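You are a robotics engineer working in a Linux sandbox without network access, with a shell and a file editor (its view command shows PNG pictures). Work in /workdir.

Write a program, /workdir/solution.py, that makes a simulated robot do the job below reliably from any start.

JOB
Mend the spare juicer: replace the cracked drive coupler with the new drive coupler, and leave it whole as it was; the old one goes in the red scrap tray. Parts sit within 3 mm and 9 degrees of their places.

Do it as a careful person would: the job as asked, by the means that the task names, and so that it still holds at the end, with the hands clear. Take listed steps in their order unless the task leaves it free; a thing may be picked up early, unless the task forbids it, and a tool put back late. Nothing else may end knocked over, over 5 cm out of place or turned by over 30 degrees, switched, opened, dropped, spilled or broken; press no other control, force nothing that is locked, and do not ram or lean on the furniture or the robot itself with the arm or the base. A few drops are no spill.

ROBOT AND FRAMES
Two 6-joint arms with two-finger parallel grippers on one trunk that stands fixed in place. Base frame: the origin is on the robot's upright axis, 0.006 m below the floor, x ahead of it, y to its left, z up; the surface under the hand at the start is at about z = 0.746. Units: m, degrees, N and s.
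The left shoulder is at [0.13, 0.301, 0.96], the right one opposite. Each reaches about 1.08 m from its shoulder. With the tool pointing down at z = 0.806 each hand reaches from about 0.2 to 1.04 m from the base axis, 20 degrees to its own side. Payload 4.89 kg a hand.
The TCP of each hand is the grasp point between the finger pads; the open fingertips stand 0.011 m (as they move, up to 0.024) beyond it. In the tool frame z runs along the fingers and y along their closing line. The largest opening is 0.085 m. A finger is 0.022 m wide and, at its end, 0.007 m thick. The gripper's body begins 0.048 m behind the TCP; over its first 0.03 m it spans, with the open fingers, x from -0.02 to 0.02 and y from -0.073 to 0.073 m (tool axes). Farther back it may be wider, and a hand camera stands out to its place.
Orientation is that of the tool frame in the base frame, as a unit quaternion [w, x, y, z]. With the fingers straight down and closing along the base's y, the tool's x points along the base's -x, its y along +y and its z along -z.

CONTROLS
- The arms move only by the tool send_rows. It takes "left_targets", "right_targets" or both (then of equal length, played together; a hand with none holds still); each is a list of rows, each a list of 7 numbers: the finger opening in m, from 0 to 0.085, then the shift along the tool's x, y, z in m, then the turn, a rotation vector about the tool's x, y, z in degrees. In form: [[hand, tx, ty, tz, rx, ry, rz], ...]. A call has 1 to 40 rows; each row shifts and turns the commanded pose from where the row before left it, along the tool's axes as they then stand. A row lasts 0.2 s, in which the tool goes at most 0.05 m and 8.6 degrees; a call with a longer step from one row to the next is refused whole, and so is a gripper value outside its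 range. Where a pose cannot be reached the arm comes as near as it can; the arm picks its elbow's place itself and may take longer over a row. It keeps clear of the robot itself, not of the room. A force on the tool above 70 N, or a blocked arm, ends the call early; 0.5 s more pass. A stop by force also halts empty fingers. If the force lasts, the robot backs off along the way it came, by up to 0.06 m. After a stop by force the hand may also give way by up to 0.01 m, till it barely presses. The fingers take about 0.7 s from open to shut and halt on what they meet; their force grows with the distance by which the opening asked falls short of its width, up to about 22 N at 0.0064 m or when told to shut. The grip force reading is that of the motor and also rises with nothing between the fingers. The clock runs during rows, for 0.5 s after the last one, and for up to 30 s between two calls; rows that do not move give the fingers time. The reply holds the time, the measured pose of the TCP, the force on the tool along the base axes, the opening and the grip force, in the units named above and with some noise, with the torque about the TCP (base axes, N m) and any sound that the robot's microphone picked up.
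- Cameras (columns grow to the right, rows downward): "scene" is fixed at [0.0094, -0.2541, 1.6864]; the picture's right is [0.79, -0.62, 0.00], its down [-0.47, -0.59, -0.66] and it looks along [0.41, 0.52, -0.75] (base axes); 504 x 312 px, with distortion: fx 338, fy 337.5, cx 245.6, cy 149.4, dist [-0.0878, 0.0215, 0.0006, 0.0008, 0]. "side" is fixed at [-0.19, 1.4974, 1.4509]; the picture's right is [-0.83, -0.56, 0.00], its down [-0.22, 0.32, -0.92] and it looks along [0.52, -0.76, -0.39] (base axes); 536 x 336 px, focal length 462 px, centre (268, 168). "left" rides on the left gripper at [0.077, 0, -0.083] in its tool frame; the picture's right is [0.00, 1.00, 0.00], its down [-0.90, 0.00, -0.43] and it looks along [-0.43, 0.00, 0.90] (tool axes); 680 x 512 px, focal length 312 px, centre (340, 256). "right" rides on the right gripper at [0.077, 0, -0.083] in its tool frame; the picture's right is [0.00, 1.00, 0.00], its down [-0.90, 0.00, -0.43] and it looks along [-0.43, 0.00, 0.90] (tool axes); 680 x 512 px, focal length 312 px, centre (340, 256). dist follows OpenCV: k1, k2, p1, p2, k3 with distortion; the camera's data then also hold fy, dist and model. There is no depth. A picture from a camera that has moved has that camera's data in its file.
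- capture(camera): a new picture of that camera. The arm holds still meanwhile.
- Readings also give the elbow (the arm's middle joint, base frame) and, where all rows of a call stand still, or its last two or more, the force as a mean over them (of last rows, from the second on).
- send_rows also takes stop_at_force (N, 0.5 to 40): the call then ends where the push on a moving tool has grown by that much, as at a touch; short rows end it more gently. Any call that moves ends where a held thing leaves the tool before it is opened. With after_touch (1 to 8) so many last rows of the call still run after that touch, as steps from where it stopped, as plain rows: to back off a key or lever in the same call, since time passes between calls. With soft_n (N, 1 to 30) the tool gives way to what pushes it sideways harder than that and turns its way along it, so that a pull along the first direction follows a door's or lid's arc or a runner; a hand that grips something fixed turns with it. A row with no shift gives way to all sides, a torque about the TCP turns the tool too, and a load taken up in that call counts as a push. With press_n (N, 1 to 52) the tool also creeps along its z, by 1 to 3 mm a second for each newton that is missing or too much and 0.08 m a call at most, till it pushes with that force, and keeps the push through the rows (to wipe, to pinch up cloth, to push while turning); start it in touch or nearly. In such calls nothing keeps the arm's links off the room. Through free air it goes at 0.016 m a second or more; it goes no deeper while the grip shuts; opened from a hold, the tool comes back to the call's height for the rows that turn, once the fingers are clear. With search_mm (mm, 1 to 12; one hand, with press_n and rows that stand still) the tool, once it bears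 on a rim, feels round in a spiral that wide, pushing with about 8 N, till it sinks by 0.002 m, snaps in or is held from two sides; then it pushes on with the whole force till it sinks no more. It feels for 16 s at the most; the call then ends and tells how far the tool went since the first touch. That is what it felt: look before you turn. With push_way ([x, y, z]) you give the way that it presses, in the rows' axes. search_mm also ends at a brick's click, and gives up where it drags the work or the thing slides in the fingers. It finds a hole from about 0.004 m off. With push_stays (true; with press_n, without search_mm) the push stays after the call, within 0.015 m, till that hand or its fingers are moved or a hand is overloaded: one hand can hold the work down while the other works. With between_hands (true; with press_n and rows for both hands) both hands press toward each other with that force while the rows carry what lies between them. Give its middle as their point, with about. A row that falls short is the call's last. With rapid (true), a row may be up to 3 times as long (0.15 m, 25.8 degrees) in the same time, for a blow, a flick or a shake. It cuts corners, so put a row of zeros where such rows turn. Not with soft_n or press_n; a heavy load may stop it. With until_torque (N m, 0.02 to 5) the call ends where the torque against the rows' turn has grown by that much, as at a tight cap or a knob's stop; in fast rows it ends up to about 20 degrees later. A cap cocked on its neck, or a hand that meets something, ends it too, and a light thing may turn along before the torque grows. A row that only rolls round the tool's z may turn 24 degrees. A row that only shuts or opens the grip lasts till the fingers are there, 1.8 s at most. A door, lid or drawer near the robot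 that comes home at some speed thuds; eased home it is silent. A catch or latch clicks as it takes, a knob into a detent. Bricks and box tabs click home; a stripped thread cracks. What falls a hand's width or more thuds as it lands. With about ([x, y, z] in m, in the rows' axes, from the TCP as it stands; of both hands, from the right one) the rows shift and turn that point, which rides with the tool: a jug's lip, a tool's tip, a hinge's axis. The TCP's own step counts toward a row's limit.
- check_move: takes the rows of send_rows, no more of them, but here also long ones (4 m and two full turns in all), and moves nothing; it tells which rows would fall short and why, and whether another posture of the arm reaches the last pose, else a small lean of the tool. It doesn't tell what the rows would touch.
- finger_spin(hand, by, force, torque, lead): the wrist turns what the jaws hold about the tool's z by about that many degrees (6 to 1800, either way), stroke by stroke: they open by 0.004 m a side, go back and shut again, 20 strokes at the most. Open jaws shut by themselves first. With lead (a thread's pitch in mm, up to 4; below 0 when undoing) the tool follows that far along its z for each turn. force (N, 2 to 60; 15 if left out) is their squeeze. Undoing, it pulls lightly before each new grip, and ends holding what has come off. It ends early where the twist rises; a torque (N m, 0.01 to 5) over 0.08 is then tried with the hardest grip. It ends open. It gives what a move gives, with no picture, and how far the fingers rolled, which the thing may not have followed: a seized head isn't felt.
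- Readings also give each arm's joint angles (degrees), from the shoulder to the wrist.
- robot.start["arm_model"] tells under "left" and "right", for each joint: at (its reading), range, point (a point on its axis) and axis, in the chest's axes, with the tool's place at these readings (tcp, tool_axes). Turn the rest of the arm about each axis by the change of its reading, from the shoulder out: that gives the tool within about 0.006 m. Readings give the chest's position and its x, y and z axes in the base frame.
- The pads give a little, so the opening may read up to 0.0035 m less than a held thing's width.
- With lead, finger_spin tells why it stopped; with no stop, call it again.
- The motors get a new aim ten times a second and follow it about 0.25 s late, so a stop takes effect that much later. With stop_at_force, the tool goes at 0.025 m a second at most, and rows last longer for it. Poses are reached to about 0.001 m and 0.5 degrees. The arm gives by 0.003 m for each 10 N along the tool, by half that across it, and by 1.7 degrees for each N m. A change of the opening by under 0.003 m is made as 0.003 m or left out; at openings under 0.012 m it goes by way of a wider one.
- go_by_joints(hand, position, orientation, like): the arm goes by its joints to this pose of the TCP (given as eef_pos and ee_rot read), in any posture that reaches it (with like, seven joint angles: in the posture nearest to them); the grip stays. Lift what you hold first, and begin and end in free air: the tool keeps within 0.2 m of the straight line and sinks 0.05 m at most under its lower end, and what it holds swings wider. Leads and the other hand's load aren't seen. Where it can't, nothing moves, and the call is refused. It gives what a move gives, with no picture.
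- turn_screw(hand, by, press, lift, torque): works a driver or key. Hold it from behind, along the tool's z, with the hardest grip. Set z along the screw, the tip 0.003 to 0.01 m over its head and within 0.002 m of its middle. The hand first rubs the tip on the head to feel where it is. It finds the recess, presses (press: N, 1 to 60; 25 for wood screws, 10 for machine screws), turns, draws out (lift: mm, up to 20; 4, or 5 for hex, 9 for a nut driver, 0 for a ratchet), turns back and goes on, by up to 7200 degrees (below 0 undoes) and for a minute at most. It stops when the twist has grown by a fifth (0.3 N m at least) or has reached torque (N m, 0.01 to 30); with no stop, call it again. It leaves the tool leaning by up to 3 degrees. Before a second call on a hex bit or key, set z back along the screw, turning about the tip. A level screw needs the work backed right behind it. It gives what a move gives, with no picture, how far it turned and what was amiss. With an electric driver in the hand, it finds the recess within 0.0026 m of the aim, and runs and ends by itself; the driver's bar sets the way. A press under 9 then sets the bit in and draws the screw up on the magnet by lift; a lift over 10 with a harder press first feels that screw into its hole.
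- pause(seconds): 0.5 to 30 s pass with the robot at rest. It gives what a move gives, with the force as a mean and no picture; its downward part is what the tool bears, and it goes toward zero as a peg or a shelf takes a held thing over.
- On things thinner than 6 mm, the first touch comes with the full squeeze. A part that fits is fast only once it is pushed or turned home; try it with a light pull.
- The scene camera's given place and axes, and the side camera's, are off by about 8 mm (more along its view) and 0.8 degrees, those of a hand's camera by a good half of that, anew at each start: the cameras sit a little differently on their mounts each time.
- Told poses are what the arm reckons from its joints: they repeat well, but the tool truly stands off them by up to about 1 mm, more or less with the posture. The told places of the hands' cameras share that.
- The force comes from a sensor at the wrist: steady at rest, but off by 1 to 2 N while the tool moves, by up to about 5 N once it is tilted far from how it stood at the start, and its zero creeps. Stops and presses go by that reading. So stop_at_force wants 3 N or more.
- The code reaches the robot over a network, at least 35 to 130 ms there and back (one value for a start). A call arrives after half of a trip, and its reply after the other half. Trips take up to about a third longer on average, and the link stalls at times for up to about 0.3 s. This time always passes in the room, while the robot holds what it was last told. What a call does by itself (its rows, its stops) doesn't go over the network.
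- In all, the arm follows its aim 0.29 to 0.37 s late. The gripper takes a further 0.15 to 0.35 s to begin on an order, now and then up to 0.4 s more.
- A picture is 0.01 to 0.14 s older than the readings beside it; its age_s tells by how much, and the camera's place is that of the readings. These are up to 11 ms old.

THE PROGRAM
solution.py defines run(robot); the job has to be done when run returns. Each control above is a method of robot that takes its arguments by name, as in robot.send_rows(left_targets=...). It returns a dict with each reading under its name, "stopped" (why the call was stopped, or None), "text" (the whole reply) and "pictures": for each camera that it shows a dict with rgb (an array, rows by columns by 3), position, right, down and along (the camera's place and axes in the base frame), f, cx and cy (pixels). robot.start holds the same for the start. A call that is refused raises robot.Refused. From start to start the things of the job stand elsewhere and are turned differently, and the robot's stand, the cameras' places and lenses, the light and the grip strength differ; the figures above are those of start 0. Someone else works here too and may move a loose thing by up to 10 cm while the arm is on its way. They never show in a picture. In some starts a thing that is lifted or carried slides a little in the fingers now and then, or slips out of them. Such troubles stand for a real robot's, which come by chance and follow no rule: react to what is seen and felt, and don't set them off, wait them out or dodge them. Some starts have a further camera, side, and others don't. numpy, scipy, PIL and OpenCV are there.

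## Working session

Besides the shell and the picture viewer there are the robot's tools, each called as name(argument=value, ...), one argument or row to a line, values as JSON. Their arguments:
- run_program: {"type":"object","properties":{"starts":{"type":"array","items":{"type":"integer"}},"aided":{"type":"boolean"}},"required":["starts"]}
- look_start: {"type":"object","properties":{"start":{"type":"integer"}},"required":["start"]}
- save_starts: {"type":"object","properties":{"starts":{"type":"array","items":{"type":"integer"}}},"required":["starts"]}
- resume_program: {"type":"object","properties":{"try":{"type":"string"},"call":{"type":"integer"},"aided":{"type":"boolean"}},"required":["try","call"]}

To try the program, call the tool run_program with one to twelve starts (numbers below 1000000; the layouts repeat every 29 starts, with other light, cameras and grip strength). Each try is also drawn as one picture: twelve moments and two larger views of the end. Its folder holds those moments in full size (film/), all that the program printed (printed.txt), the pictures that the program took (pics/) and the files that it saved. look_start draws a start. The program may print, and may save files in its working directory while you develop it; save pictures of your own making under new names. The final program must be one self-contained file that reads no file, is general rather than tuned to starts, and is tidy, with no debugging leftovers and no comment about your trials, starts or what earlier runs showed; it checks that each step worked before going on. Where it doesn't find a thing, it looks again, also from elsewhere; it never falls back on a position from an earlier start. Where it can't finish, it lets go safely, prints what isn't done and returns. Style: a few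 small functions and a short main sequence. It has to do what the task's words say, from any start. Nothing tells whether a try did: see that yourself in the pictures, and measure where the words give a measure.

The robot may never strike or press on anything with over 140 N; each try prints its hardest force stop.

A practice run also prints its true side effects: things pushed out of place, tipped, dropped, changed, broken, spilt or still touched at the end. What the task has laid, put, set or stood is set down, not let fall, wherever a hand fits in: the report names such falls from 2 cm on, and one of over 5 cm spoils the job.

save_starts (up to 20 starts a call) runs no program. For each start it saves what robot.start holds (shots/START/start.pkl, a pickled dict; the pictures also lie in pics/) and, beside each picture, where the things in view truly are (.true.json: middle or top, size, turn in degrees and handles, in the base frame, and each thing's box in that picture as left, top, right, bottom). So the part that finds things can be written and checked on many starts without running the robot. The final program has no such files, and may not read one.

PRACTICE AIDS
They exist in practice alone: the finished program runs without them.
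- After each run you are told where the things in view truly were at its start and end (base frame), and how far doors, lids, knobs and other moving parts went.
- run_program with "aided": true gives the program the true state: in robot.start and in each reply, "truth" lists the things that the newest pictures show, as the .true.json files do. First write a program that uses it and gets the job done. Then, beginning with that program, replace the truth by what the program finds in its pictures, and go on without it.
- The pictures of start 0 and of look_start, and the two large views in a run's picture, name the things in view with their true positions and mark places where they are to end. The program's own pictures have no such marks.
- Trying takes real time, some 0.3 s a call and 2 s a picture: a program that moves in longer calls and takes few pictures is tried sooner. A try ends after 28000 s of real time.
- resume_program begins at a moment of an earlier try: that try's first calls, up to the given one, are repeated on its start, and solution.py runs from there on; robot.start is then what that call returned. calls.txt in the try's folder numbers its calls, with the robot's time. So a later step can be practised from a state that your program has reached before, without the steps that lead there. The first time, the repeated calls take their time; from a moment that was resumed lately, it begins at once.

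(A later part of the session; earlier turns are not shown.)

View /workdir/pics/m.png

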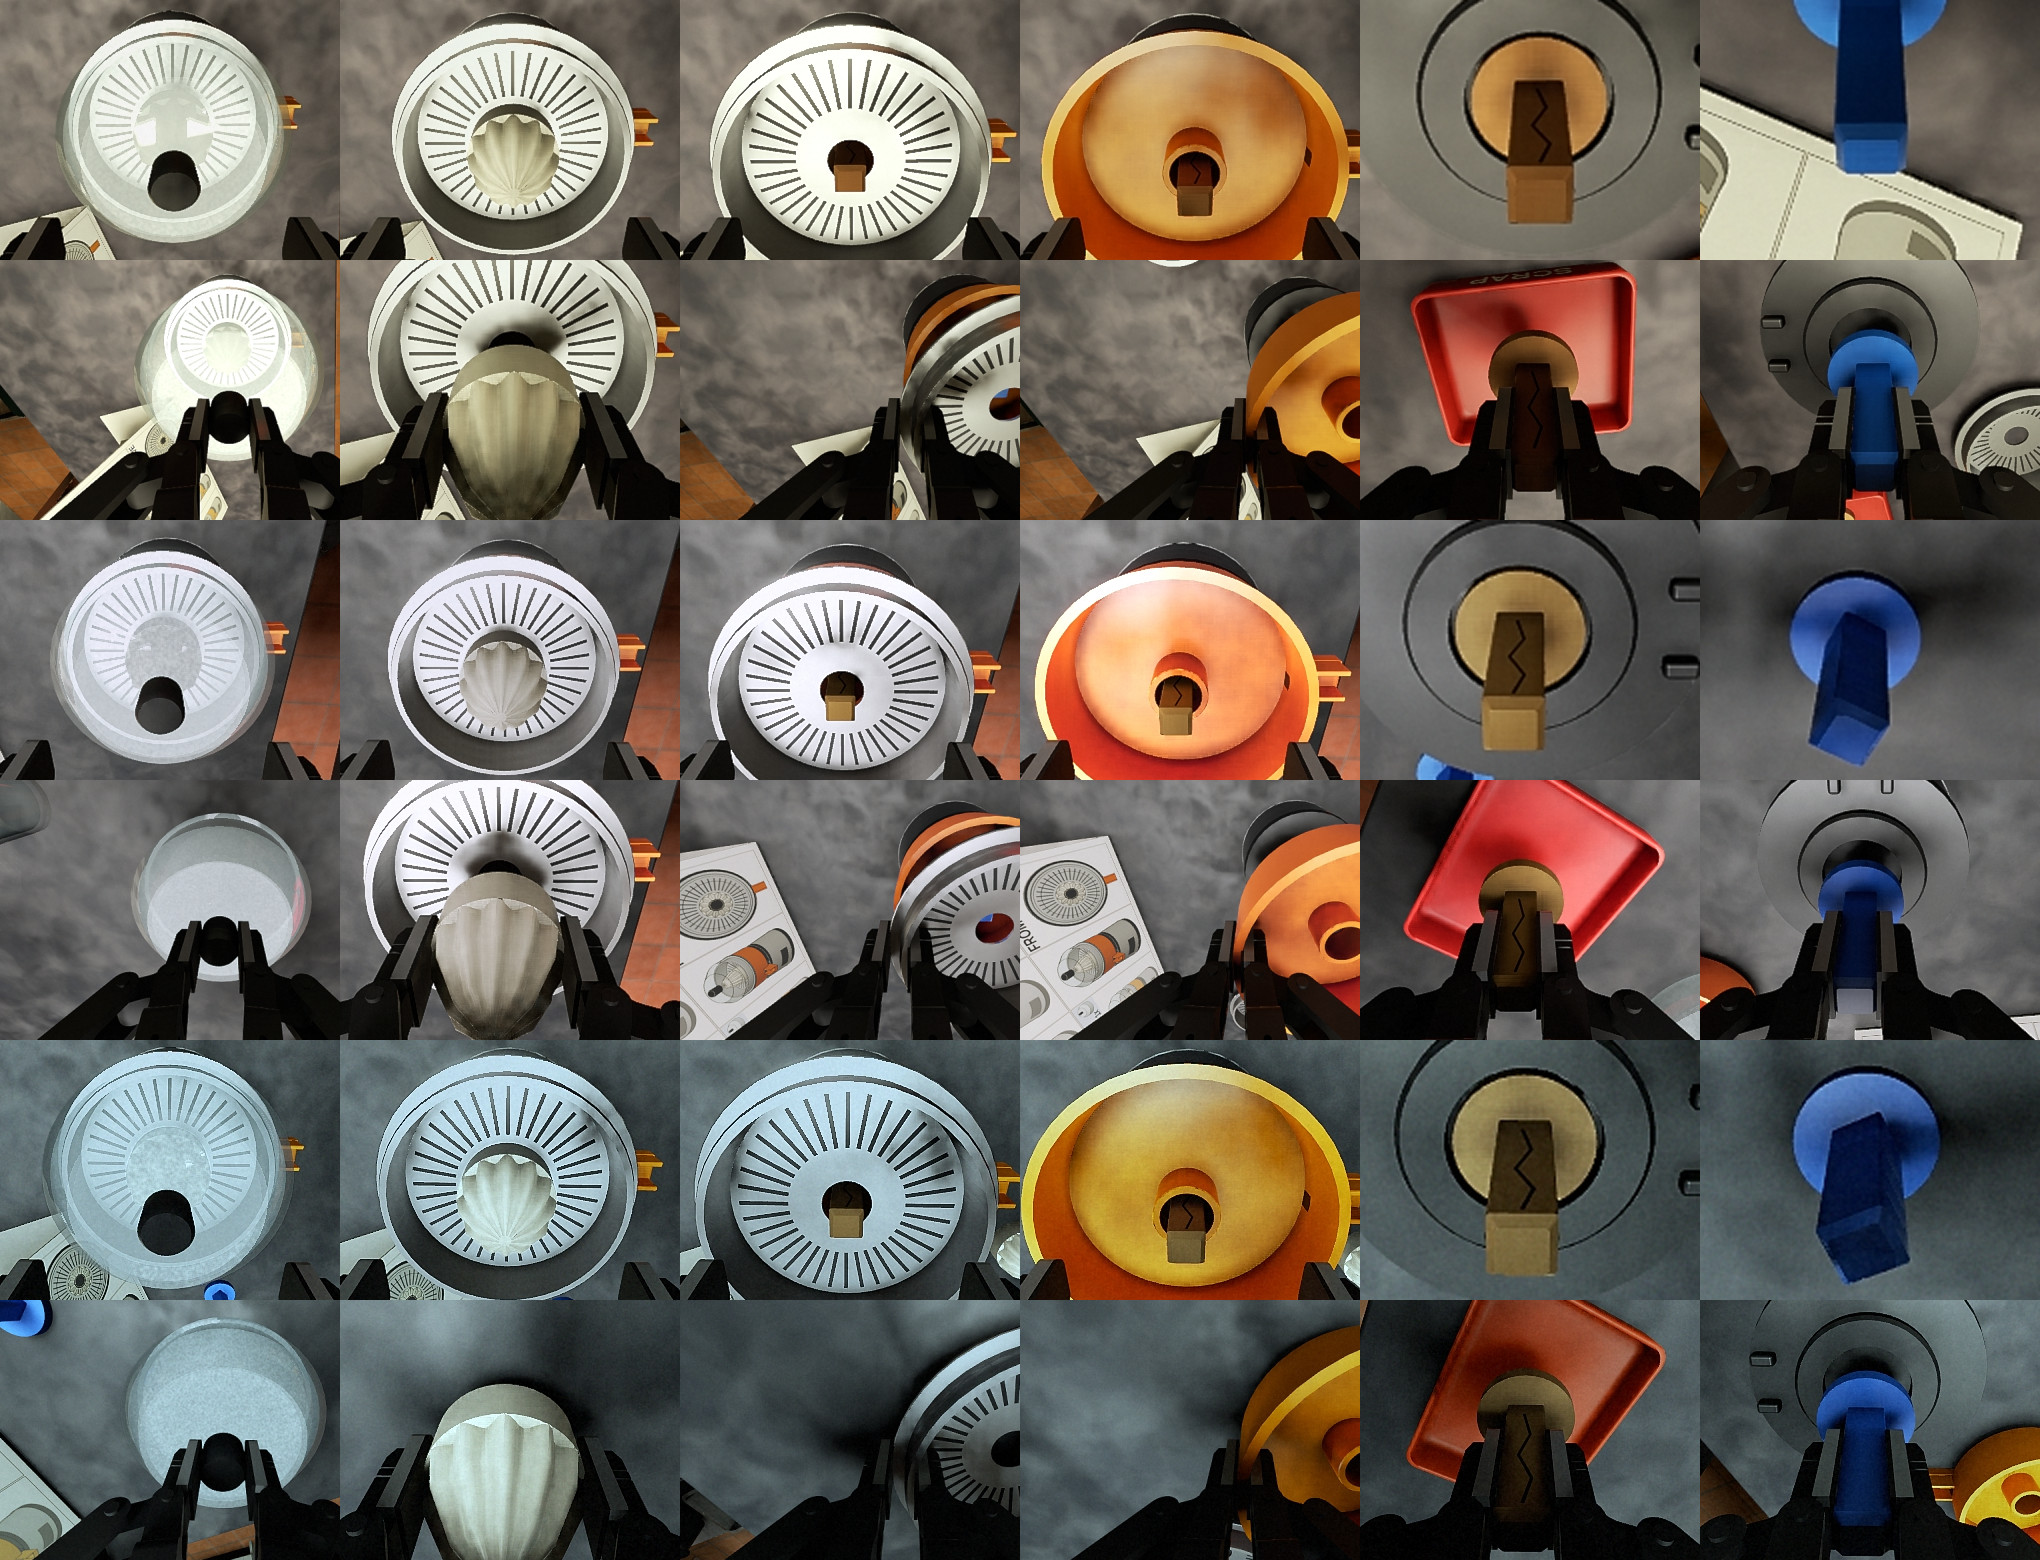

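```bash
cd /workdir && ls -la && ls runs && cat aided.py
```

```text
total 80
drwxr-xr-x  6 agent agent  4096 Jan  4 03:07 .
drwxr-xr-x 22 root  root   4096 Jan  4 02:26 ..
-rw-r--r--  1 agent agent 10256 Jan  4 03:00 aided.py
-rw-r--r--  1 agent agent  2742 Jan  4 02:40 lib0.py
-rw-r--r--  1 agent agent  1017 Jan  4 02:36 mont.py
drwxr-xr-x  2 agent agent  4096 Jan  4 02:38 pics
drwxr-xr-x 27 agent agent  4096 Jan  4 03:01 runs
drwxr-xr-x 31 agent agent  4096 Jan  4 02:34 shots
-rw-r--r--  1 agent agent 10256 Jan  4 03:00 solution.py
drwxr-xr-x  3 agent agent  4096 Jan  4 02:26 start0
-rw-r--r--  1 agent agent  1373 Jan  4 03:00 summ.py
-rw-r--r--  1 agent agent   755 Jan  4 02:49 t1.py
-rw-r--r--  1 agent agent  2367 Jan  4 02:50 t2.py
-rw-r--r--  1 agent agent  1961 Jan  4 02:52 t3.py
-rw-r--r--  1 agent agent   814 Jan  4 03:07 t4.py
-rw-r--r--  1 agent agent   257 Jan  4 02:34 tr.py
003_start0
004_start0
005_start0
006_start0
007_start0
007_start10
007_start16
007_start17
007_start19
007_start21
007_start7
007_start8
008_start0
008_start10
008_start16
009_start0
009_start10
009_start109
009_start142
009_start17
009_start19
009_start21
009_start213
009_start7
009_start8
import numpy as np, cv2, pickle
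from scipy import ndimage as ndi
from scipy.spatial.transform import Rotation as Rot
OUT=open('out.txt','w')
def say(*a): print(*a,file=OUT,flush=True)
np.set_printoptions(precision=4,suppress=True,linewidth=200)
def pose(p=(0,0,0),yaw=0.0):
    T=np.eye(4); T[:3,:3]=Rot.from_euler('z',yaw,degrees=True).as_matrix(); T[:3,3]=p; return T
FLIP=np.diag([1.,-1,-1,1])
def up(h): return pose((0,0,h))
def yaw_of(T): return np.degrees(np.arctan2(T[1,0],T[0,0]))
def wrap(a,period=360): return (a+period/2)%period-period/2
SH=np.array([0.06,0.42,0.96])
def bearing(p): return np.degrees(np.arctan2(p[1]-SH[1],p[0]-SH[0]))
def stretch(x,y,z,lean=0.0):
    s,c=np.sin(np.radians(lean)),np.cos(np.radians(lean))
    out=np.sqrt(np.maximum((np.hypot(x-SH[0],y-SH[1])-0.242*s)**2-0.134**2,0))-0.1*c
    return np.hypot(out,z+0.242*c-0.1*s-SH[2])
def leaned(T):
    l=next((a for a in range(0,46) if stretch(*T[:3,3],a)<0.81),45)
    b=np.radians(bearing(T[:3,3])); T=T.copy()
    T[:3,:3]=Rot.from_rotvec(l*np.array([np.sin(b),-np.cos(b),0]),degrees=True).as_matrix()@T[:3,:3]
    return T
def unpack(T):
    H=T@FLIP; sw=Rot.align_vectors([H[:3,2]],[[0,0,1]])[0]; y=yaw_of(sw.inv().as_matrix()@H[:3,:3]); c=bearing(T[:3,3])+180
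    return np.r_[T[:3,3],c+wrap(y-c),sw.as_rotvec(degrees=True)[:2]]
def pack(v):
    T=pose(v[:3],v[3]); T[:3,:3]=Rot.from_rotvec([v[4],v[5],0],degrees=True).as_matrix()@T[:3,:3]; return T@FLIP
class Arm:
    def __init__(s, robot, side):
        s.r, s.side, s.last, s.grip = robot, side, robot.start, 0.085
    def get(s, k): return np.array(s.last[f'{s.side}_{k}'])
    @property
    def T(s):
        T=pose(s.get('eef_pos')); T[:3,:3]=Rot.from_quat(np.roll(s.get('ee_rot'),-1)).as_matrix(); return T
    def rows(s, rows, **kw):
        for i in range(0,len(rows),40):
            s.last = s.r.send_rows(**{s.side+'_targets': [[s.grip]+[float(v) for v in r] for r in rows[i:i+40]]}, **kw)
            if s.last['stopped']: break
    def move(s,*goals,step=0.04,rest=1,tag='move',**kw):
        A=s.T; rows=[]
        for B in goals:
            a,b=unpack(A),unpack(B); d=b-a
            n=int(max(1,np.ceil(np.linalg.norm(d[:3])/step),np.ceil(np.linalg.norm(d[3:])/7.5)))
            for i in range(1,n+1):
                C=pack(a+d*i/n); D=np.linalg.inv(A)@C; A=C
                rows.append([*D[:3,3],*Rot.from_matrix(D[:3,:3]).as_rotvec(degrees=True)])
        s.rows(rows+[[0]*6]*rest,**kw); s.say(tag+' err %s'%np.round(1000*(s.T-B)[:3,3],1))
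        if not kw and np.linalg.norm((s.T-B)[:3,3])>0.008 or s.last['stopped'] and not kw: raise RuntimeError(tag+' short: '+str(s.last['stopped']))
    def fingers(s,w):
        s.grip=w; s.rows([[0]*6]); s.say('fingers')
    def say(s,m):
        say('  t%.0f'%s.last['time'],m,s.T[:3,3],'F',s.get('force'),'M',s.get('moment'),'o',s.get('opening'),s.get('grip_force'),(s.last['stopped'] or '')[:90],[l for l in s.last['text'].split('\n') if not l.startswith(('left','right','time','chest','stopped'))])
CELL=0.005
GX,GY=np.meshgrid(np.arange(0.1,1.25,CELL),np.arange(-0.6,1.1,CELL),indexing='ij')
def proj(P,X):
    c=(X-P['position'])@np.array([P['right'],P['down'],P['along']]).T
    z=np.maximum(c[...,2],1e-3)
    return np.stack([P['cx']+P['f']*c[...,0]/z,P['cy']+P['f']*c[...,1]/z],-1).astype(np.float32)
def table_map(pics,J,z):
    X=np.dstack([GX,GY,np.full(GX.shape,z)])
    ring=abs(np.hypot(GX-J[0],GY-J[1])-0.13)<0.03
    cols=[];seen=[];busy=[]
    for P in pics:
        uv=proj(P,X); lg=np.log(cv2.GaussianBlur(P['rgb'].astype(np.float32),(0,0),1.2)+12)
        g=np.hypot(cv2.Sobel(lg,-1,1,0),cv2.Sobel(lg,-1,0,1)).max(2)/8
        ok=np.ones(g.shape,np.float32); ok[290:]=0; ok[290:470,240:420]=1
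        cols.append(cv2.remap(lg,uv,None,cv2.INTER_LINEAR)); seen.append(cv2.remap(ok,uv,None,cv2.INTER_LINEAR)>0.99); busy.append(cv2.remap(cv2.dilate(g,np.ones((3,3))),uv,None,cv2.INTER_LINEAR))
    cols,seen,busy=map(np.array,(cols,seen,busy))
    chroma=cols-cols.mean(-1,keepdims=True)
    grey=np.median(chroma[seen&ring],0)
    like=seen&(np.linalg.norm(chroma-grey,axis=-1)<0.13)&(busy<0.06)
    bare=np.zeros(GX.shape,bool)
    for l in like:
        l=ndi.binary_opening(l,iterations=2)
        bare|=ndi.binary_propagation(ndi.distance_transform_edt(l)*CELL>0.06,mask=l)
    lab,n=ndi.label(bare); return lab==np.bincount(lab[ring&bare]).argmax()
N=dict(cover='juicer cover',cone='reamer cone',strainer='pulp strainer',bowl='juicer bowl',old='cracked drive coupler',new='new drive coupler',tray='red scrap tray',base='spare juicer')
#            radius height grip_y grip_z open
G=dict(cover=(0.067,0.071,0,0.053,0.05),cone=(0.025,0.054,0,0.005,0.075),strainer=(0.068,0.034,0.062,0.007,0.032),bowl=(0.067,0.054,0.064,0.024,0.03),old=(0.021,0.064,0,0.026,0.035),new=(0.021,0.064,0,0.026,0.035))
def run(robot):
    log=[]
    try: job(robot,log)
    except RuntimeError as e:
        print(e); robot.pause(seconds=2); robot.capture(camera='scene'); [say(t) for t in robot.capture(camera='left')['truth']]
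    finally: pickle.dump(log,open('log.pkl','wb'))
def job(robot,log):
    L=Arm(robot,'left'); Rr=Arm(robot,'right'); TT={t['name']:t for t in robot.start['truth']}
    s=sum(TT[N[k]]['size'][1] for k in('base','bowl','strainer','cover'))/(0.1404+.162+.1358+.1339); z0=TT[N['base']]['foot_top_z'][0]
    def pic(tag,part=None):
        r=robot.capture(camera='left'); TT.update({t['name']:t for t in r['truth']})
        log.append(dict(tag=tag,part=part,pic=r['pictures']['left'],T=L.T,truth=dict(TT),opening=float(L.get('opening')),s=s,z0=z0)); return r['pictures']['left']
    def true(k):
        t=TT[N[k]]; T=pose(t['centre'],t['yaw'])@pose((0,0.0145*s if k=='bowl' else 0,-t['size'][2]/2)); return T
    def see(k,tag):
        pic(tag,k); T=true(k); H=np.linalg.inv(L.T@FLIP)@T
        say(tag,k,T[:3,3],'yaw %.0f'%yaw_of(T),'tilt',TT[N[k]]['tilt'],'in hand',np.round(H[:3,3]*1000,1),'%.1f'%yaw_of(H))
        if tag=='held' and L.get('opening')<0.002: raise RuntimeError('lost '+k)
        return T
    def travel(T,z):
        A=L.T; z=max(z,A[2,3] if A[2,3]<1.06 else 0,T[2,3])
        L.move(leaned(up(max(0,z-A[2,3]))@pose(A[:3,3],yaw_of(A))@FLIP),leaned(up(z-T[2,3])@T),leaned(T),rest=2,tag='travel')
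    Rr.move(pose([0.36,-0.62,1.2],150)@FLIP)
    pics=[]
    for x,y,l in [(0.42,0.40,0),(0.42,0.0,0),(0.66,0.0,10),(0.75,0.40,10)]:
        T=pose([x,y,1.21],180)@FLIP; T[:3,:3]=Rot.from_euler('y',-l,degrees=True).as_matrix()@T[:3,:3]
        L.move(T,rest=2); pics.append(pic('survey'))
    J=true('base'); az=bearing(J[:3,3]); top=z0+0.222*s
    for dy,l in [(100,0),(0,30),(-100,0)]:
        T=pose([*J[:2,3],top+0.045],az+180+dy)@pose((0.05 if l else 0,0,0)); T[:3,:3]=T[:3,:3]@Rot.from_euler('y',l,degrees=True).as_matrix()
        L.move(T@FLIP,rest=2); pic('cal')
    bare=table_map(pics,J[:3,3],z0); room=ndi.distance_transform_edt(bare)*CELL
    dist=lambda p:np.hypot(GX-p[0],GY-p[1])
    free=np.minimum(dist(J[:3,3])-0.1,dist(true('new')[:3,3])-0.05); spots={}
    for k in('bowl','strainer','cover','cone'):
        cost=dist(J[:3,3])+5*np.maximum(0.15-room,0)+100*(room<G[k][0]+0.025)+100*(free<0.125)+100*(stretch(GX,GY,1.03)>(0.74 if G[k][2] else 0.8))+100*(GX<0.3)
        i=np.unravel_index(cost.argmin(),cost.shape); spots[k]=(GX[i],GY[i],z0); free=np.minimum(free,dist(spots[k])-G[k][0]*s); say('spot',k,spots[k],cost[i])
    def grip(k): return pose((0,G[k][2]*s,G[k][3]*s+(0.021 if k=='cone' else 0.024)))@FLIP
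    def look(k,T,top):
        L.grip=0.085; travel(pose(T[:3,3],yaw_of(T))@up(G[k][1]*s+0.04)@FLIP,top+0.04); return see(k,'look')
    def take(k,T,top,lift):
        yaw=yaw_of(T); T=look(k,T,top)
        if k in('new','old'): T=pose(T[:3,3],yaw+wrap(yaw_of(T)-yaw,90))
        g=T@grip(k); L.grip=G[k][4]
        far=stretch(*g[:3,3]+[0,0,0.03])>0.81 and k=='new'
        if far: g=leaned(up(0.05)@pose(T[:3,3],bearing(T[:3,3])+180)@grip(k)); g=up(-0.05)@g
        L.move(up((G[k][1]-G[k][3])*s+0.012)@g); L.move(g,step=0.005,stop_at_force=8,tag='down'); L.fingers(0)
        see(k,'gripped')
        if k=='old':
            for i in range(6):
                L.rows([[0,0,-0.004,0,0,0]]); L.say('pull'); 
            pic('pull'); say(TT[N['base']],TT[N['old']])
        L.move(up(0.04 if far else lift)@g,step=0.008,tag='lift'); H=np.linalg.inv(L.T)@see(k,'held')
        if far:
            P=pose(spots['fetch'],yaw_of(L.T@H)); L.move(up(0.1)@P@np.linalg.inv(H),up(0.01)@P@np.linalg.inv(H)); L.move(up(-0.02)@L.T,step=0.003,stop_at_force=4); L.fingers(0.04); L.move(up(0.07)@L.T)
            return take(k,pose(P[:3,3],bearing(P[:3,3])+180),top,lift)
        return H
    def put(k,H,P,top,gap,push=4):
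        travel(up(gap)@P@np.linalg.inv(H),top+0.025+H[2,3])
        H=np.linalg.inv(L.T)@see(k,'held')
        g=P@np.linalg.inv(H)
        if k=='old': g=leaned(pose(g[:3,3],yaw_of(g))@FLIP)
        L.move(up(gap-0.006)@g); L.move(up(-0.012)@g,step=0.003,stop_at_force=push,tag='put'); say('short of seat %.1f'%(1000*(L.T-g)[2,3]))
        see(k,'down'); L.fingers(G[k][4]); L.move(up(0.06)@L.T,step=0.015); see(k,'left')
    tops=dict(cover=0.192,cone=0.166,strainer=0.158,bowl=0.158,old=0.114); seats={}
    cost=dist(true('new')[:3,3])+100*(room<0.05)+100*(free<0.09)+100*(stretch(GX,GY,0.95)>0.79); i=np.unravel_index(cost.argmin(),cost.shape); spots['fetch']=(GX[i],GY[i],z0)
    feet=dict(cover=0.1507,cone=0.1376,strainer=0.1321,bowl=0.0936,old=0.0936,new=0.0936)
    for k in tops:
        J=true('base'); H=take(k,J@up(feet[k]*s),top,(tops[k]-feet[k])*s+0.015); top=z0+tops[k]*s
        if k=='old':
            t=true('tray'); P=pose(t[:3,3]+[0,0,0.004],bearing(t[:3,3])+180)@pose((0.015,0,0)); put(k,H,P,top,0.05)
        else: put(k,H,pose(spots[k],yaw_of(J)),top,0.02)
    tops['new']=0.114
    for k in('new','bowl','strainer','cone','cover'):
        top=z0+tops[k]*s; T=true(k)
        if k=='new': T=pose(T[:3,3],bearing(T[:3,3])+180)
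        H=take(k,T,top,0.04); J=true('base')
        put(k,H,J@up(feet[k]*s),top,(tops[k]-feet[k])*s+0.012,30 if k=='new' else 8)
        T=look(k,J@up(feet[k]*s),0); E=np.linalg.inv(true('base')@up(feet[k]*s))@T
        print(k,np.round(E[:3,3]*1000),round(wrap(yaw_of(E),90)),TT[N[k]]['tilt'],end='; ')
```

```bash
cd /workdir && cat tr.py mont.py summ.py t2.py t4.py; cat runs/009_start0/out.txt | head -80
```

```text
import json,pickle,glob,numpy as np
def truth(s):
    T={}
    for f in glob.glob(f'shots/{s}/pics/*.true.json'):
        for t in json.load(open(f))['things']: T[t['name']]=t
    return T
def start(s): return pickle.load(open(f'shots/{s}/start.pkl','rb'))
import sys,glob
from PIL import Image, ImageDraw
def mont(files,out,cols=3,scale=1.0,rot=False,crop=None):
    ims=[Image.open(f).convert('RGB') for f in files]
    if crop: ims=[i.crop(crop) for i in ims]
    if rot: ims=[i.rotate(180) for i in ims]
    ims=[i.resize((int(i.width*scale),int(i.height*scale)),Image.LANCZOS) for i in ims]
    w=max(i.width for i in ims);h=max(i.height for i in ims)
    W=Image.new('RGB',(w*cols,h*((len(ims)+cols-1)//cols)))
    for j,i in enumerate(ims):
        ImageDraw.Draw(i).text((2,2),files[j].replace('runs/','').replace('/pics',''),fill=(255,255,0))
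        W.paste(i,((j%cols)*w,(j//cols)*h))
    W.save(out)
if __name__=='__main__':
    import argparse
    a=argparse.ArgumentParser();a.add_argument('f',nargs='+');a.add_argument('-o',default='pics/m.png');a.add_argument('-c',type=int,default=3);a.add_argument('-s',type=float,default=1);a.add_argument('-r',action='store_true');a.add_argument('-x',type=int,nargs=4)
    a=a.parse_args(); mont(a.f,a.o,a.c,a.s,a.r,a.x)
import sys,re,glob,pickle,numpy as np
for d in sorted(glob.glob(f'runs/{sys.argv[1]}_*')):
    L=open(d+'/out.txt').read().split('\n')
    pull=[float(re.search(r'F \[([^]]*)\]',l)[1].split()[2]) for l in L if ' pull ' in l]
    gf=[l.split(' o ')[1].split()[1] for l in L if ' pull ' in l][:1]
    print(d,'pull',pull,'grip',gf,'short',[l.split()[-1] for l in L if l.startswith('short')])
    last={}
    for l in L:
        m=re.match(r'(gripped|held|down) (\w+) .*tilt (\d+) in hand \[([^]]*)\] (\S+)',l)
        if m:
            v=np.array(m[4].split()+[m[5],m[3]],float)
            if m[1]!='gripped':
                e=v-last[m[2]]; e[3]=(e[3]+180)%360-180
                if abs(e).max()>2.5: print('    slide',m[1],m[2],np.round(e,1))
            last[m[2]]=v
        if re.search(r"\['",l): print('   ',l[:30],l[l.index("['"):][:150])
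    log=pickle.load(open(d+'/log.pkl','rb'))
    for a,b in zip(log,log[1:]):
        for n,t in b['truth'].items():
            if n in a['truth'] and 'centre' in t and 'glass' not in n and np.linalg.norm(np.array(t['centre'])-a['truth'][n]['centre'])>0.004 and not (b['tag'] in('held','down','pull') and {'old':'cracked',None:'cracked'}.get(b['part'],b['part']) in n):
                print('    moved',n,a['tag'],a['part'],'->',b['tag'],b['part'],a['truth'][n]['centre'],a['truth'][n]['yaw'],t['centre'],t['yaw'],t['tilt'])
import pickle,numpy as np,cv2,glob,itertools,time,json
from scipy.spatial.transform import Rotation as Rot
from scipy.optimize import least_squares
np.set_printoptions(precision=2,suppress=True,linewidth=200)
def cam(P,m):
    C=np.array([P['right'],P['down'],P['along']]).T
    return np.array(P['position'])+C@m[:3], C@Rot.from_rotvec(m[3:6]).as_matrix()
def rays(P,uv,m):
    o,C=cam(P,m); f=P['f']*(1+(m[6] if len(m)>6 else 0))
    d=np.c_[(uv[:,0]+.5-P['cx'])/f,(uv[:,1]+.5-P['cy'])/f,np.ones(len(uv))]@C.T
    return o,d/np.linalg.norm(d,axis=1)[:,None]
def matches(pics):
    sift=cv2.SIFT_create(1500,contrastThreshold=0.015,enable_precise_upscale=True)
    F=[]
    for P in pics:
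        mask=np.full(P['rgb'].shape[:2],255,np.uint8); mask[300:]=0; mask[300:480,225:425]=255
        F.append(sift.detectAndCompute(cv2.cvtColor(P['rgb'],cv2.COLOR_RGB2GRAY),mask))
    out=[]
    for i,j in itertools.combinations(range(len(pics)),2):
        mm=[a for a,b in cv2.BFMatcher().knnMatch(F[i][1],F[j][1],k=2) if a.distance<0.75*b.distance]
        if len(mm)>5: out.append((i,j,np.array([F[i][0][a.queryIdx].pt for a in mm]),np.array([F[j][0][a.trainIdx].pt for a in mm])))
    return out
def tri(pics,M,m):
    res=[];X=[]
    for i,j,a,b in M:
        o1,d1=rays(pics[i],a,m);o2,d2=rays(pics[j],b,m)
        n=np.cross(d1,d2);nn=np.linalg.norm(n,axis=1); B=o2-o1
        t1=np.sum(np.cross(B,d2)*n,1)/nn**2;t2=np.sum(np.cross(B,d1)*n,1)/nn**2
        res.append(312*(n@B)/np.sqrt((np.cross(B,d1)**2).sum(1)+(np.cross(B,d2)**2).sum(1))); X.append(o1+t1[:,None]*d1)
    return np.concatenate(res),np.concatenate(X)
def calib(pics,n=6):
    M=matches(pics); m=np.zeros(n)
    for sc in (3,1,0.5):
        r=least_squares(lambda m:tri(pics,M,m)[0],m,loss='cauchy',f_scale=sc,x_scale=0.005); m=r.x
    e,X=tri(pics,M,m); ok=abs(e)<1
    z=X[ok,2]; z=z[abs(z-0.74)<0.03]
    return m,ok.sum(),len(e),np.median(abs(e[ok])),np.median(z),len(z)
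if __name__=='__main__':
  for s in [0,7,8,10,16,17,19,21]:
    log=pickle.load(open(f'runs/007_start{s}/log.pkl','rb'))
    for sel,n in ((slice(0,8),6),(slice(4,8),6),(slice(0,8),7)):
        t=time.time();m,a,b,e,z,nz=calib([e['pic'] for e in log[sel]],n)
        print(s,m[:3]*1000,np.degrees(m[3:6]),m[6:]*100,a,b,'%.2f dz %.1f'%(e,1000*(z-log[0]['truth']['spare juicer']['foot_top_z'][0])),nz,'%.1fs'%(time.time()-t))
import pickle,numpy as np,cv2,sys
out=[]
for d in ['008_start16','009_start8','009_start19','009_start142']:
    log=pickle.load(open(f'runs/{d}/log.pkl','rb'))
    for tag in ('look','held'):
        row=[]
        for k in ('cover','cone','strainer','bowl','old','new'):
            e=[e for e in log if e['tag']==tag and e['part']==k][0 if tag=='look' else -1]
            im=e['pic']['rgb']
            if tag=='look': im=im[100:360,170:510] if k not in('old','new') else cv2.resize(im[190:320,255:425],(340,260),interpolation=cv2.INTER_CUBIC)
            else: im=cv2.resize(im[90:480,0:510],(340,260),interpolation=cv2.INTER_AREA) if k in('cover','strainer','bowl') else im[170:430,170:510]
            row.append(im)
        out.append(np.hstack(row))
cv2.imwrite('pics/m.png',np.vstack(out[:6])[...,::-1])
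  t4 move err [-0.4  0.4  0.8] [ 0.3596 -0.6196  1.2008] F [-0.2 -0.1  0.5] M [ 0.03 -0.03  0.01] o 0.0852 0.0  []
  t6 move err [-0.8  0.  -0.1] [0.4192 0.4    1.2099] F [ 0.2  0.  -0.1] M [0.01 0.03 0.  ] o 0.0852 0.1  []
  t10 move err [ 0.6 -0.1 -0.3] [ 0.4206 -0.0001  1.2097] F [-0.2  0.7  0.1] M [-0.1  -0.02  0.  ] o 0.0852 0.0  []
  t13 move err [0.4 0.5 0. ] [0.6604 0.0005 1.21  ] F [-0.5 -0.3  0.1] M [ 0.04 -0.07  0.01] o 0.0852 0.0  []
  t16 move err [-1.8  0.3  1.5] [0.7482 0.4003 1.2115] F [-0.3 -0.6  0.2] M [ 0.09 -0.05  0.01] o 0.0852 0.1  []
  t20 move err [ 0.2 -1.8  0.2] [0.4722 0.3402 1.0132] F [0.  0.4 0. ] M [-0.03  0.02  0.  ] o 0.0852 0.0  []
  t24 move err [-0.3 -0.   0.5] [0.4226 0.3513 1.0135] F [ 0.2 -1.3  0.3] M [ 0.19 -0.01  0.07] o 0.0852 0.0  []
  t28 move err [0.1 0.2 0. ] [0.4721 0.3422 1.013 ] F [-0.1  0.4 -0.1] M [-0.04  0.    0.  ] o 0.0852 0.1  []
spot bowl (np.float64(0.6950000000000005), np.float64(0.31000000000000083), 0.746) 0.22528426487440303
spot strainer (np.float64(0.5750000000000004), np.float64(0.10000000000000064), 0.746) 0.26300760445279864
spot cover (np.float64(0.3650000000000002), np.float64(0.625000000000001), 0.746) 0.30255247478743336
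spot cone (np.float64(0.7700000000000006), np.float64(0.13000000000000067), 0.746) 0.36571573660426493
  t37 travel err [0.3 0.2 0. ] [0.4723 0.3422 1.0087] F [-0.3  0.3  0.4] M [-0.03 -0.04  0.  ] o 0.0852 0.0  []
look cover [0.472  0.342  0.8975] yaw -49 tilt 0 in hand [  -0.2    0.  -111.2] 0.2
  t38 move err [ 0.2 -0.1 -0.3] [0.4722 0.3419 1.0042] F [0.  0.2 0.4] M [-0.02  0.01  0.01] o 0.0504 0.0  []
  t40 down err [ 0.3 -0.2  0. ] [0.4723 0.3418 0.9745] F [-0.1  0.1  0.5] M [-0.01 -0.02  0.01] o 0.0504 0.0  []
  t43 fingers [0.4723 0.3418 0.9746] F [0.1 0.3 0.5] M [0.   0.   0.01] o 0.024 21.9  []
gripped cover [0.472  0.342  0.8975] yaw -49 tilt 0 in hand [ -0.3   0.2 -77.1] 0.2
  t46 lift err [ 0.3  0.  -0.5] [0.4723 0.342  1.0303] F [-0.3  0.2 -1.5] M [-0.01 -0.02 -0.02] o 0.024 21.4  []
held cover [0.472  0.342  0.9525] yaw -49 tilt 0 in hand [ -0.2   0.1 -77.8] 0.2
  t50 travel err [0.9 0.7 0.4] [0.3662 0.6257 0.8442] F [-0.4  0.5 -0.7] M [-0.05 -0.07 -0.01] o 0.024 21.9  []
held cover [0.366  0.626  0.7665] yaw -49 tilt 0 in hand [ -0.4  -0.3 -77.7] 0.2
  t51 move err [-0.2 -0.8  0. ] [0.365  0.6239 0.8377] F [-0.2  0.1 -0.6] M [ 0.   -0.02  0.02] o 0.024 21.9  []
  t53 put err [-0.   1.  12.4] [0.3652 0.6257 0.8241] F [ 0.   0.3 -0.5] M [-0.04 -0.01  0.01] o 0.024 22.0 stopped in row 7 (left hand): the force on the tool changed by as much as was asked; the c []
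short of seat 0.4
down cover [0.365  0.626  0.7465] yaw -49 tilt 0 in hand [ -0.4  -0.3 -77.6] 0.2
  t55 fingers [0.3652 0.6257 0.8244] F [-0.1  0.2  0.3] M [-0.02 -0.02  0.  ] o 0.0497 0.1  []
  t57 move err [-0.2  0.   0.4] [0.365  0.6257 0.8848] F [-0.2  0.  -0.5] M [ 0.   -0.03 -0.01] o 0.0497 0.0  []
left cover [0.365  0.626  0.7465] yaw -49 tilt 0 in hand [  -0.2   -0.4 -138.3] 0.2
  t61 travel err [ 0.8 -0.4 -0.1] [0.4728 0.3416 0.9785] F [-0.3  0.3  0. ] M [-0.03 -0.04 -0.01] o 0.0852 0.3  []
look cone [0.472 0.342 0.884] yaw -49 tilt 0 in hand [ -1.   -0.  -94.5] 0.2
  t62 move err [-0.3  0.   0.4] [0.4717 0.342  0.9714] F [ 0.1 -0.1  0.2] M [0.03 0.02 0.  ] o 0.0751 0.1  []
  t66 down err [0.2 0.3 0.4] [0.4722 0.3423 0.9104] F [-0.2  0.3  0.4] M [-0.03 -0.03  0.  ] o 0.0751 0.1  []
  t68 fingers [0.4722 0.3423 0.9104] F [-0.3  0.   0.6] M [ 0.01 -0.04  0.  ] o 0.0504 21.9  []
gripped cone [0.472 0.342 0.884] yaw -49 tilt 1 in hand [  0.1  -0.4 -26.4] 0.2
  t70 lift err [0.1 0.2 0.1] [0.4721 0.3422 0.9535] F [-0.2  0.1 -0.9] M [-0.01 -0.02 -0.02] o 0.0504 22.1  []
held cone [0.472 0.342 0.928] yaw -49 tilt 1 in hand [  0.1  -0.3 -25.5] 0.2
  t75 travel err [ 0.6  1.3 -0.6] [0.7707 0.1315 0.7909] F [-0.1  0.1  0. ] M [0.   0.   0.01] o 0.0504 21.4  []
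held cone [0.77  0.131 0.765] yaw -49 tilt 1 in hand [ -0.   -1.  -25.9] 0.2
  t76 move err [ 0.2 -0.6  0.3] [0.7709 0.1299 0.7862] F [-0.2 -0.1  0. ] M [ 0.03 -0.03  0.  ] o 0.0504 21.4  []
  t78 put err [-0.7  0.2 12.9] [0.77   0.1307 0.7728] F [-0.1  0.   1.6] M [-0.01  0.02  0.  ] o 0.0504 21.0 stopped in row 7 (left hand): the force on the tool changed by as much as was asked; the c []
short of seat 0.9
down cone [0.77  0.13  0.747] yaw -49 tilt 1 in hand [  0.6  -0.6 -25.8] 0.2
  t80 fingers [0.77   0.1307 0.7728] F [-0.1  0.2  0.6] M [-0.01 -0.02  0.  ] o 0.0756 0.1  []
  t82 move err [ 0.5 -0.2 -0.2] [0.7705 0.1305 0.8326] F [-0.2  0.2 -0.4] M [-0.01 -0.02 -0.01] o 0.0756 0.0  []
left cone [0.77  0.131 0.747] yaw -49 tilt 0 in hand [ -0.6  -0.4 -85.6] 0.2
  t86 travel err [-0.6 -1.3 -0.3] [0.4714 0.3407 0.9528] F [-0.2  0.  -0.6] M [ 0.01 -0.03 -0.01] o 0.0852 0.1  []
look strainer [0.472 0.342 0.878] yaw -49 tilt 0 in hand [ -0.5   1.2 -74.8] -0.1
  t88 move err [-0.1  0.5  0. ] [0.5187 0.3832 0.948 ] F [-0.8  0.1 -0.1] M [ 0.   -0.12  0.  ] o 0.0317 0.1  []
  t90 down err [0.3 0.4 0. ] [0.5191 0.3831 0.909 ] F [-0.3 -0.1  0.5] M [ 0.03 -0.03  0.  ] o 0.0317 0.1  []
  t92 fingers [0.5191 0.3831 0.909 ] F [-0.3  0.3  0.8] M [-0.08  0.01  0.01] o 0.0115 21.7  []
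gripped strainer [0.473 0.342 0.878] yaw -48 tilt 0 in hand [  0.6 -61.7 -31.1] 1.0
  t94 lift err [-0.2 -0.4  0.2] [0.5186 0.3823 0.9501] F [-0.1  0.1 -1.2] M [ 0.03 -0.05 -0.02] o 0.0113 22.2  []
held strainer [0.472 0.341 0.919] yaw -48 tilt 1 in hand [  0.8 -62.3 -31.1] 1.0
  t98 travel err [ 1.1 -0.1  0.3] [0.6234 0.1404 0.7974] F [-0.2  0.5 -0.4] M [-0.03 -0.05  0.01] o 0.0113 21.4  []
held strainer [0.576 0.1   0.766] yaw -49 tilt 1 in hand [  0.3 -62.3 -31.3] 0.9
  t100 move err [-0.  -0.2 -0.3] [0.6224 0.1402 0.7911] F [ 0.  -0.5 -0.6] M [ 0.12 -0.03  0.01] o 0.0113 21.1  []
  t102 put err [ 0.1 -0.2 11.3] [0.6225 0.1402 0.7767] F [-0.1  0.   1.6] M [-0.13  0.08  0.  ] o 0.0115 21.5 stopped in row 8 (left hand): the force on the tool changed by as much as was asked; the c []
short of seat -0.7
down strainer [0.575 0.1   0.746] yaw -49 tilt 0 in hand [  0.1 -62.1 -31. ] 0.9
  t104 fingers [0.6224 0.1401 0.7768] F [-0.2  0.1  0.5] M [-0.01 -0.03 -0.01] o 0.0317 0.1  []
  t105 move err [0.5 0.4 0. ] [0.6229 0.1405 0.8368] F [ 0.1  0.  -0.4] M [ 0.02  0.01 -0.01] o 0.0317 0.0  []
left strainer [0.575 0.1   0.746] yaw -49 tilt 0 in hand [  0.1 -63.1 -90.5] 0.9
  t109 travel err [-0.1  0.1  0.3] [0.4719 0.3421 0.9349] F [ 0.4 -0.5  0.1] M [0.1  0.05 0.  ] o 0.0852 0.0  []
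look bowl [0.4719 0.3415 0.84  ] yaw -49 tilt 0 in hand [  0.7  -0.  -94.9] 0.0
  t111 move err [-0.1  0.2 -0.1] [0.5201 0.3837 0.9299] F [-0.5 -0.2  0.1] M [ 0.03 -0.07 -0.01] o 0.03 0.0  []
  t114 down err [ 0.2  0.2 -0.5] [0.5204 0.3837 0.8875] F [-0.5 -0.2  0.1] M [ 0.04 -0.07  0.01] o 0.03 0.1  []
  t116 fingers [0.5204 0.3836 0.8882] F [-0.2  0.3  2.1] M [-0.2   0.22 -0.03] o 0.0048 18.8  []
gripped bowl [0.4728 0.3417 0.84  ] yaw -48 tilt 0 in hand [  0.2 -63.1 -48.7] 1.0
  t119 lift err [-0.4 -0.3 -0.9] [0.5198 0.3832 0.9665] F [-0.2  0.1 -1.6] M [ 0.05 -0.09 -0.02] o 0.0048 19.6  []
held bowl [0.4718 0.3417 0.917 ] yaw -48 tilt 2 in hand [ -0.1 -63.9 -49. ] 1.0
  t122 travel err [-0.5  0.   0.6] [0.7432 0.3507 0.8161] F [ 0.1  0.  -0.7] M [ 0.07 -0.04  0.  ] o 0.0048 19.4  []
held bowl [0.6949 0.3105 0.766 ] yaw -49 tilt 2 in hand [ -0.4 -63.3 -49.4] 0.8
  t124 move err [1.  0.  0.1] [0.7443 0.3502 0.8102] F [-0.4  0.3 -0.8] M [ 0.02 -0.12  0.  ] o 0.0048 19.9  []
  t126 put err [ 0.   0.1 10.7] [0.7433 0.3503 0.7948] F [-0.7 -0.3  0.9] M [-0.14  0.09 -0.01] o 0.0048 19.0 stopped in row 8 (left hand): the force on the tool changed by as much as was asked; the c []
short of seat -1.3
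down bowl [0.6949 0.3095 0.747 ] yaw -49 tilt 1 in hand [ -0.2 -63.  -48.1] 0.8
  t128 fingers [0.7433 0.3501 0.795 ] F [-0.3  0.   0.4] M [ 0.03 -0.04  0.  ] o 0.03 0.0  []
  t130 move err [0.  0.4 0.3] [0.7433 0.3505 0.8553] F [ 0.1  0.2 -0.5] M [ 0.    0.01 -0.01] o 0.03 0.3  []
left bowl [0.6949 0.3095 0.747 ] yaw -49 tilt 0 in hand [   0.   -64.8 -107.4] 0.8
```

```bash
cd /workdir && python3 t4.py && ls runs/009_start0 runs/009_start0/pics | head -80; cat > t5.py <<'E'
import pickle,numpy as np,cv2,sys
log=pickle.load(open('runs/009_start0/log.pkl','rb'))
ims=[e['pic']['rgb'] for e in log[:7]]+[log[7]['pic']['rgb']]
ims=[cv2.resize(i,(510,384),interpolation=cv2.INTER_AREA) for i in ims]
cv2.imwrite('pics/m2.png',np.vstack([np.hstack(ims[:4]),np.hstack(ims[4:])])[...,::-1])
E
python3 t5.py
```

```text
runs/009_start0:
calls.txt
film
film.png
log.pkl
out.txt
pics
printed.txt
solution.py

runs/009_start0/pics:
000_left.json
000_left.png
000_right.json
000_right.png
000_scene.json
000_scene.png
000_side.json
000_side.png
004_left.json
004_left.png
006_left.json
006_left.png
009_left.json
009_left.png
011_left.json
011_left.png
014_left.json
014_left.png
016_left.json
016_left.png
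019_left.json
019_left.png
022_left.json
022_left.png
027_left.json
027_left.png
029_left.json
029_left.png
032_left.json
032_left.png
035_left.json
035_left.png
039_left.json
039_left.png
042_left.json
042_left.png
047_left.json
047_left.png
049_left.json
049_left.png
052_left.json
052_left.png
055_left.json
055_left.png
059_left.json
059_left.png
061_left.json
061_left.png
066_left.json
066_left.png
069_left.json
069_left.png
071_left.json
071_left.png
075_left.json
075_left.png
079_left.json
079_left.png
081_left.json
081_left.png
086_left.json
086_left.png
089_left.json
089_left.png
091_left.json
091_left.png
095_left.json
095_left.png
098_left.json
```

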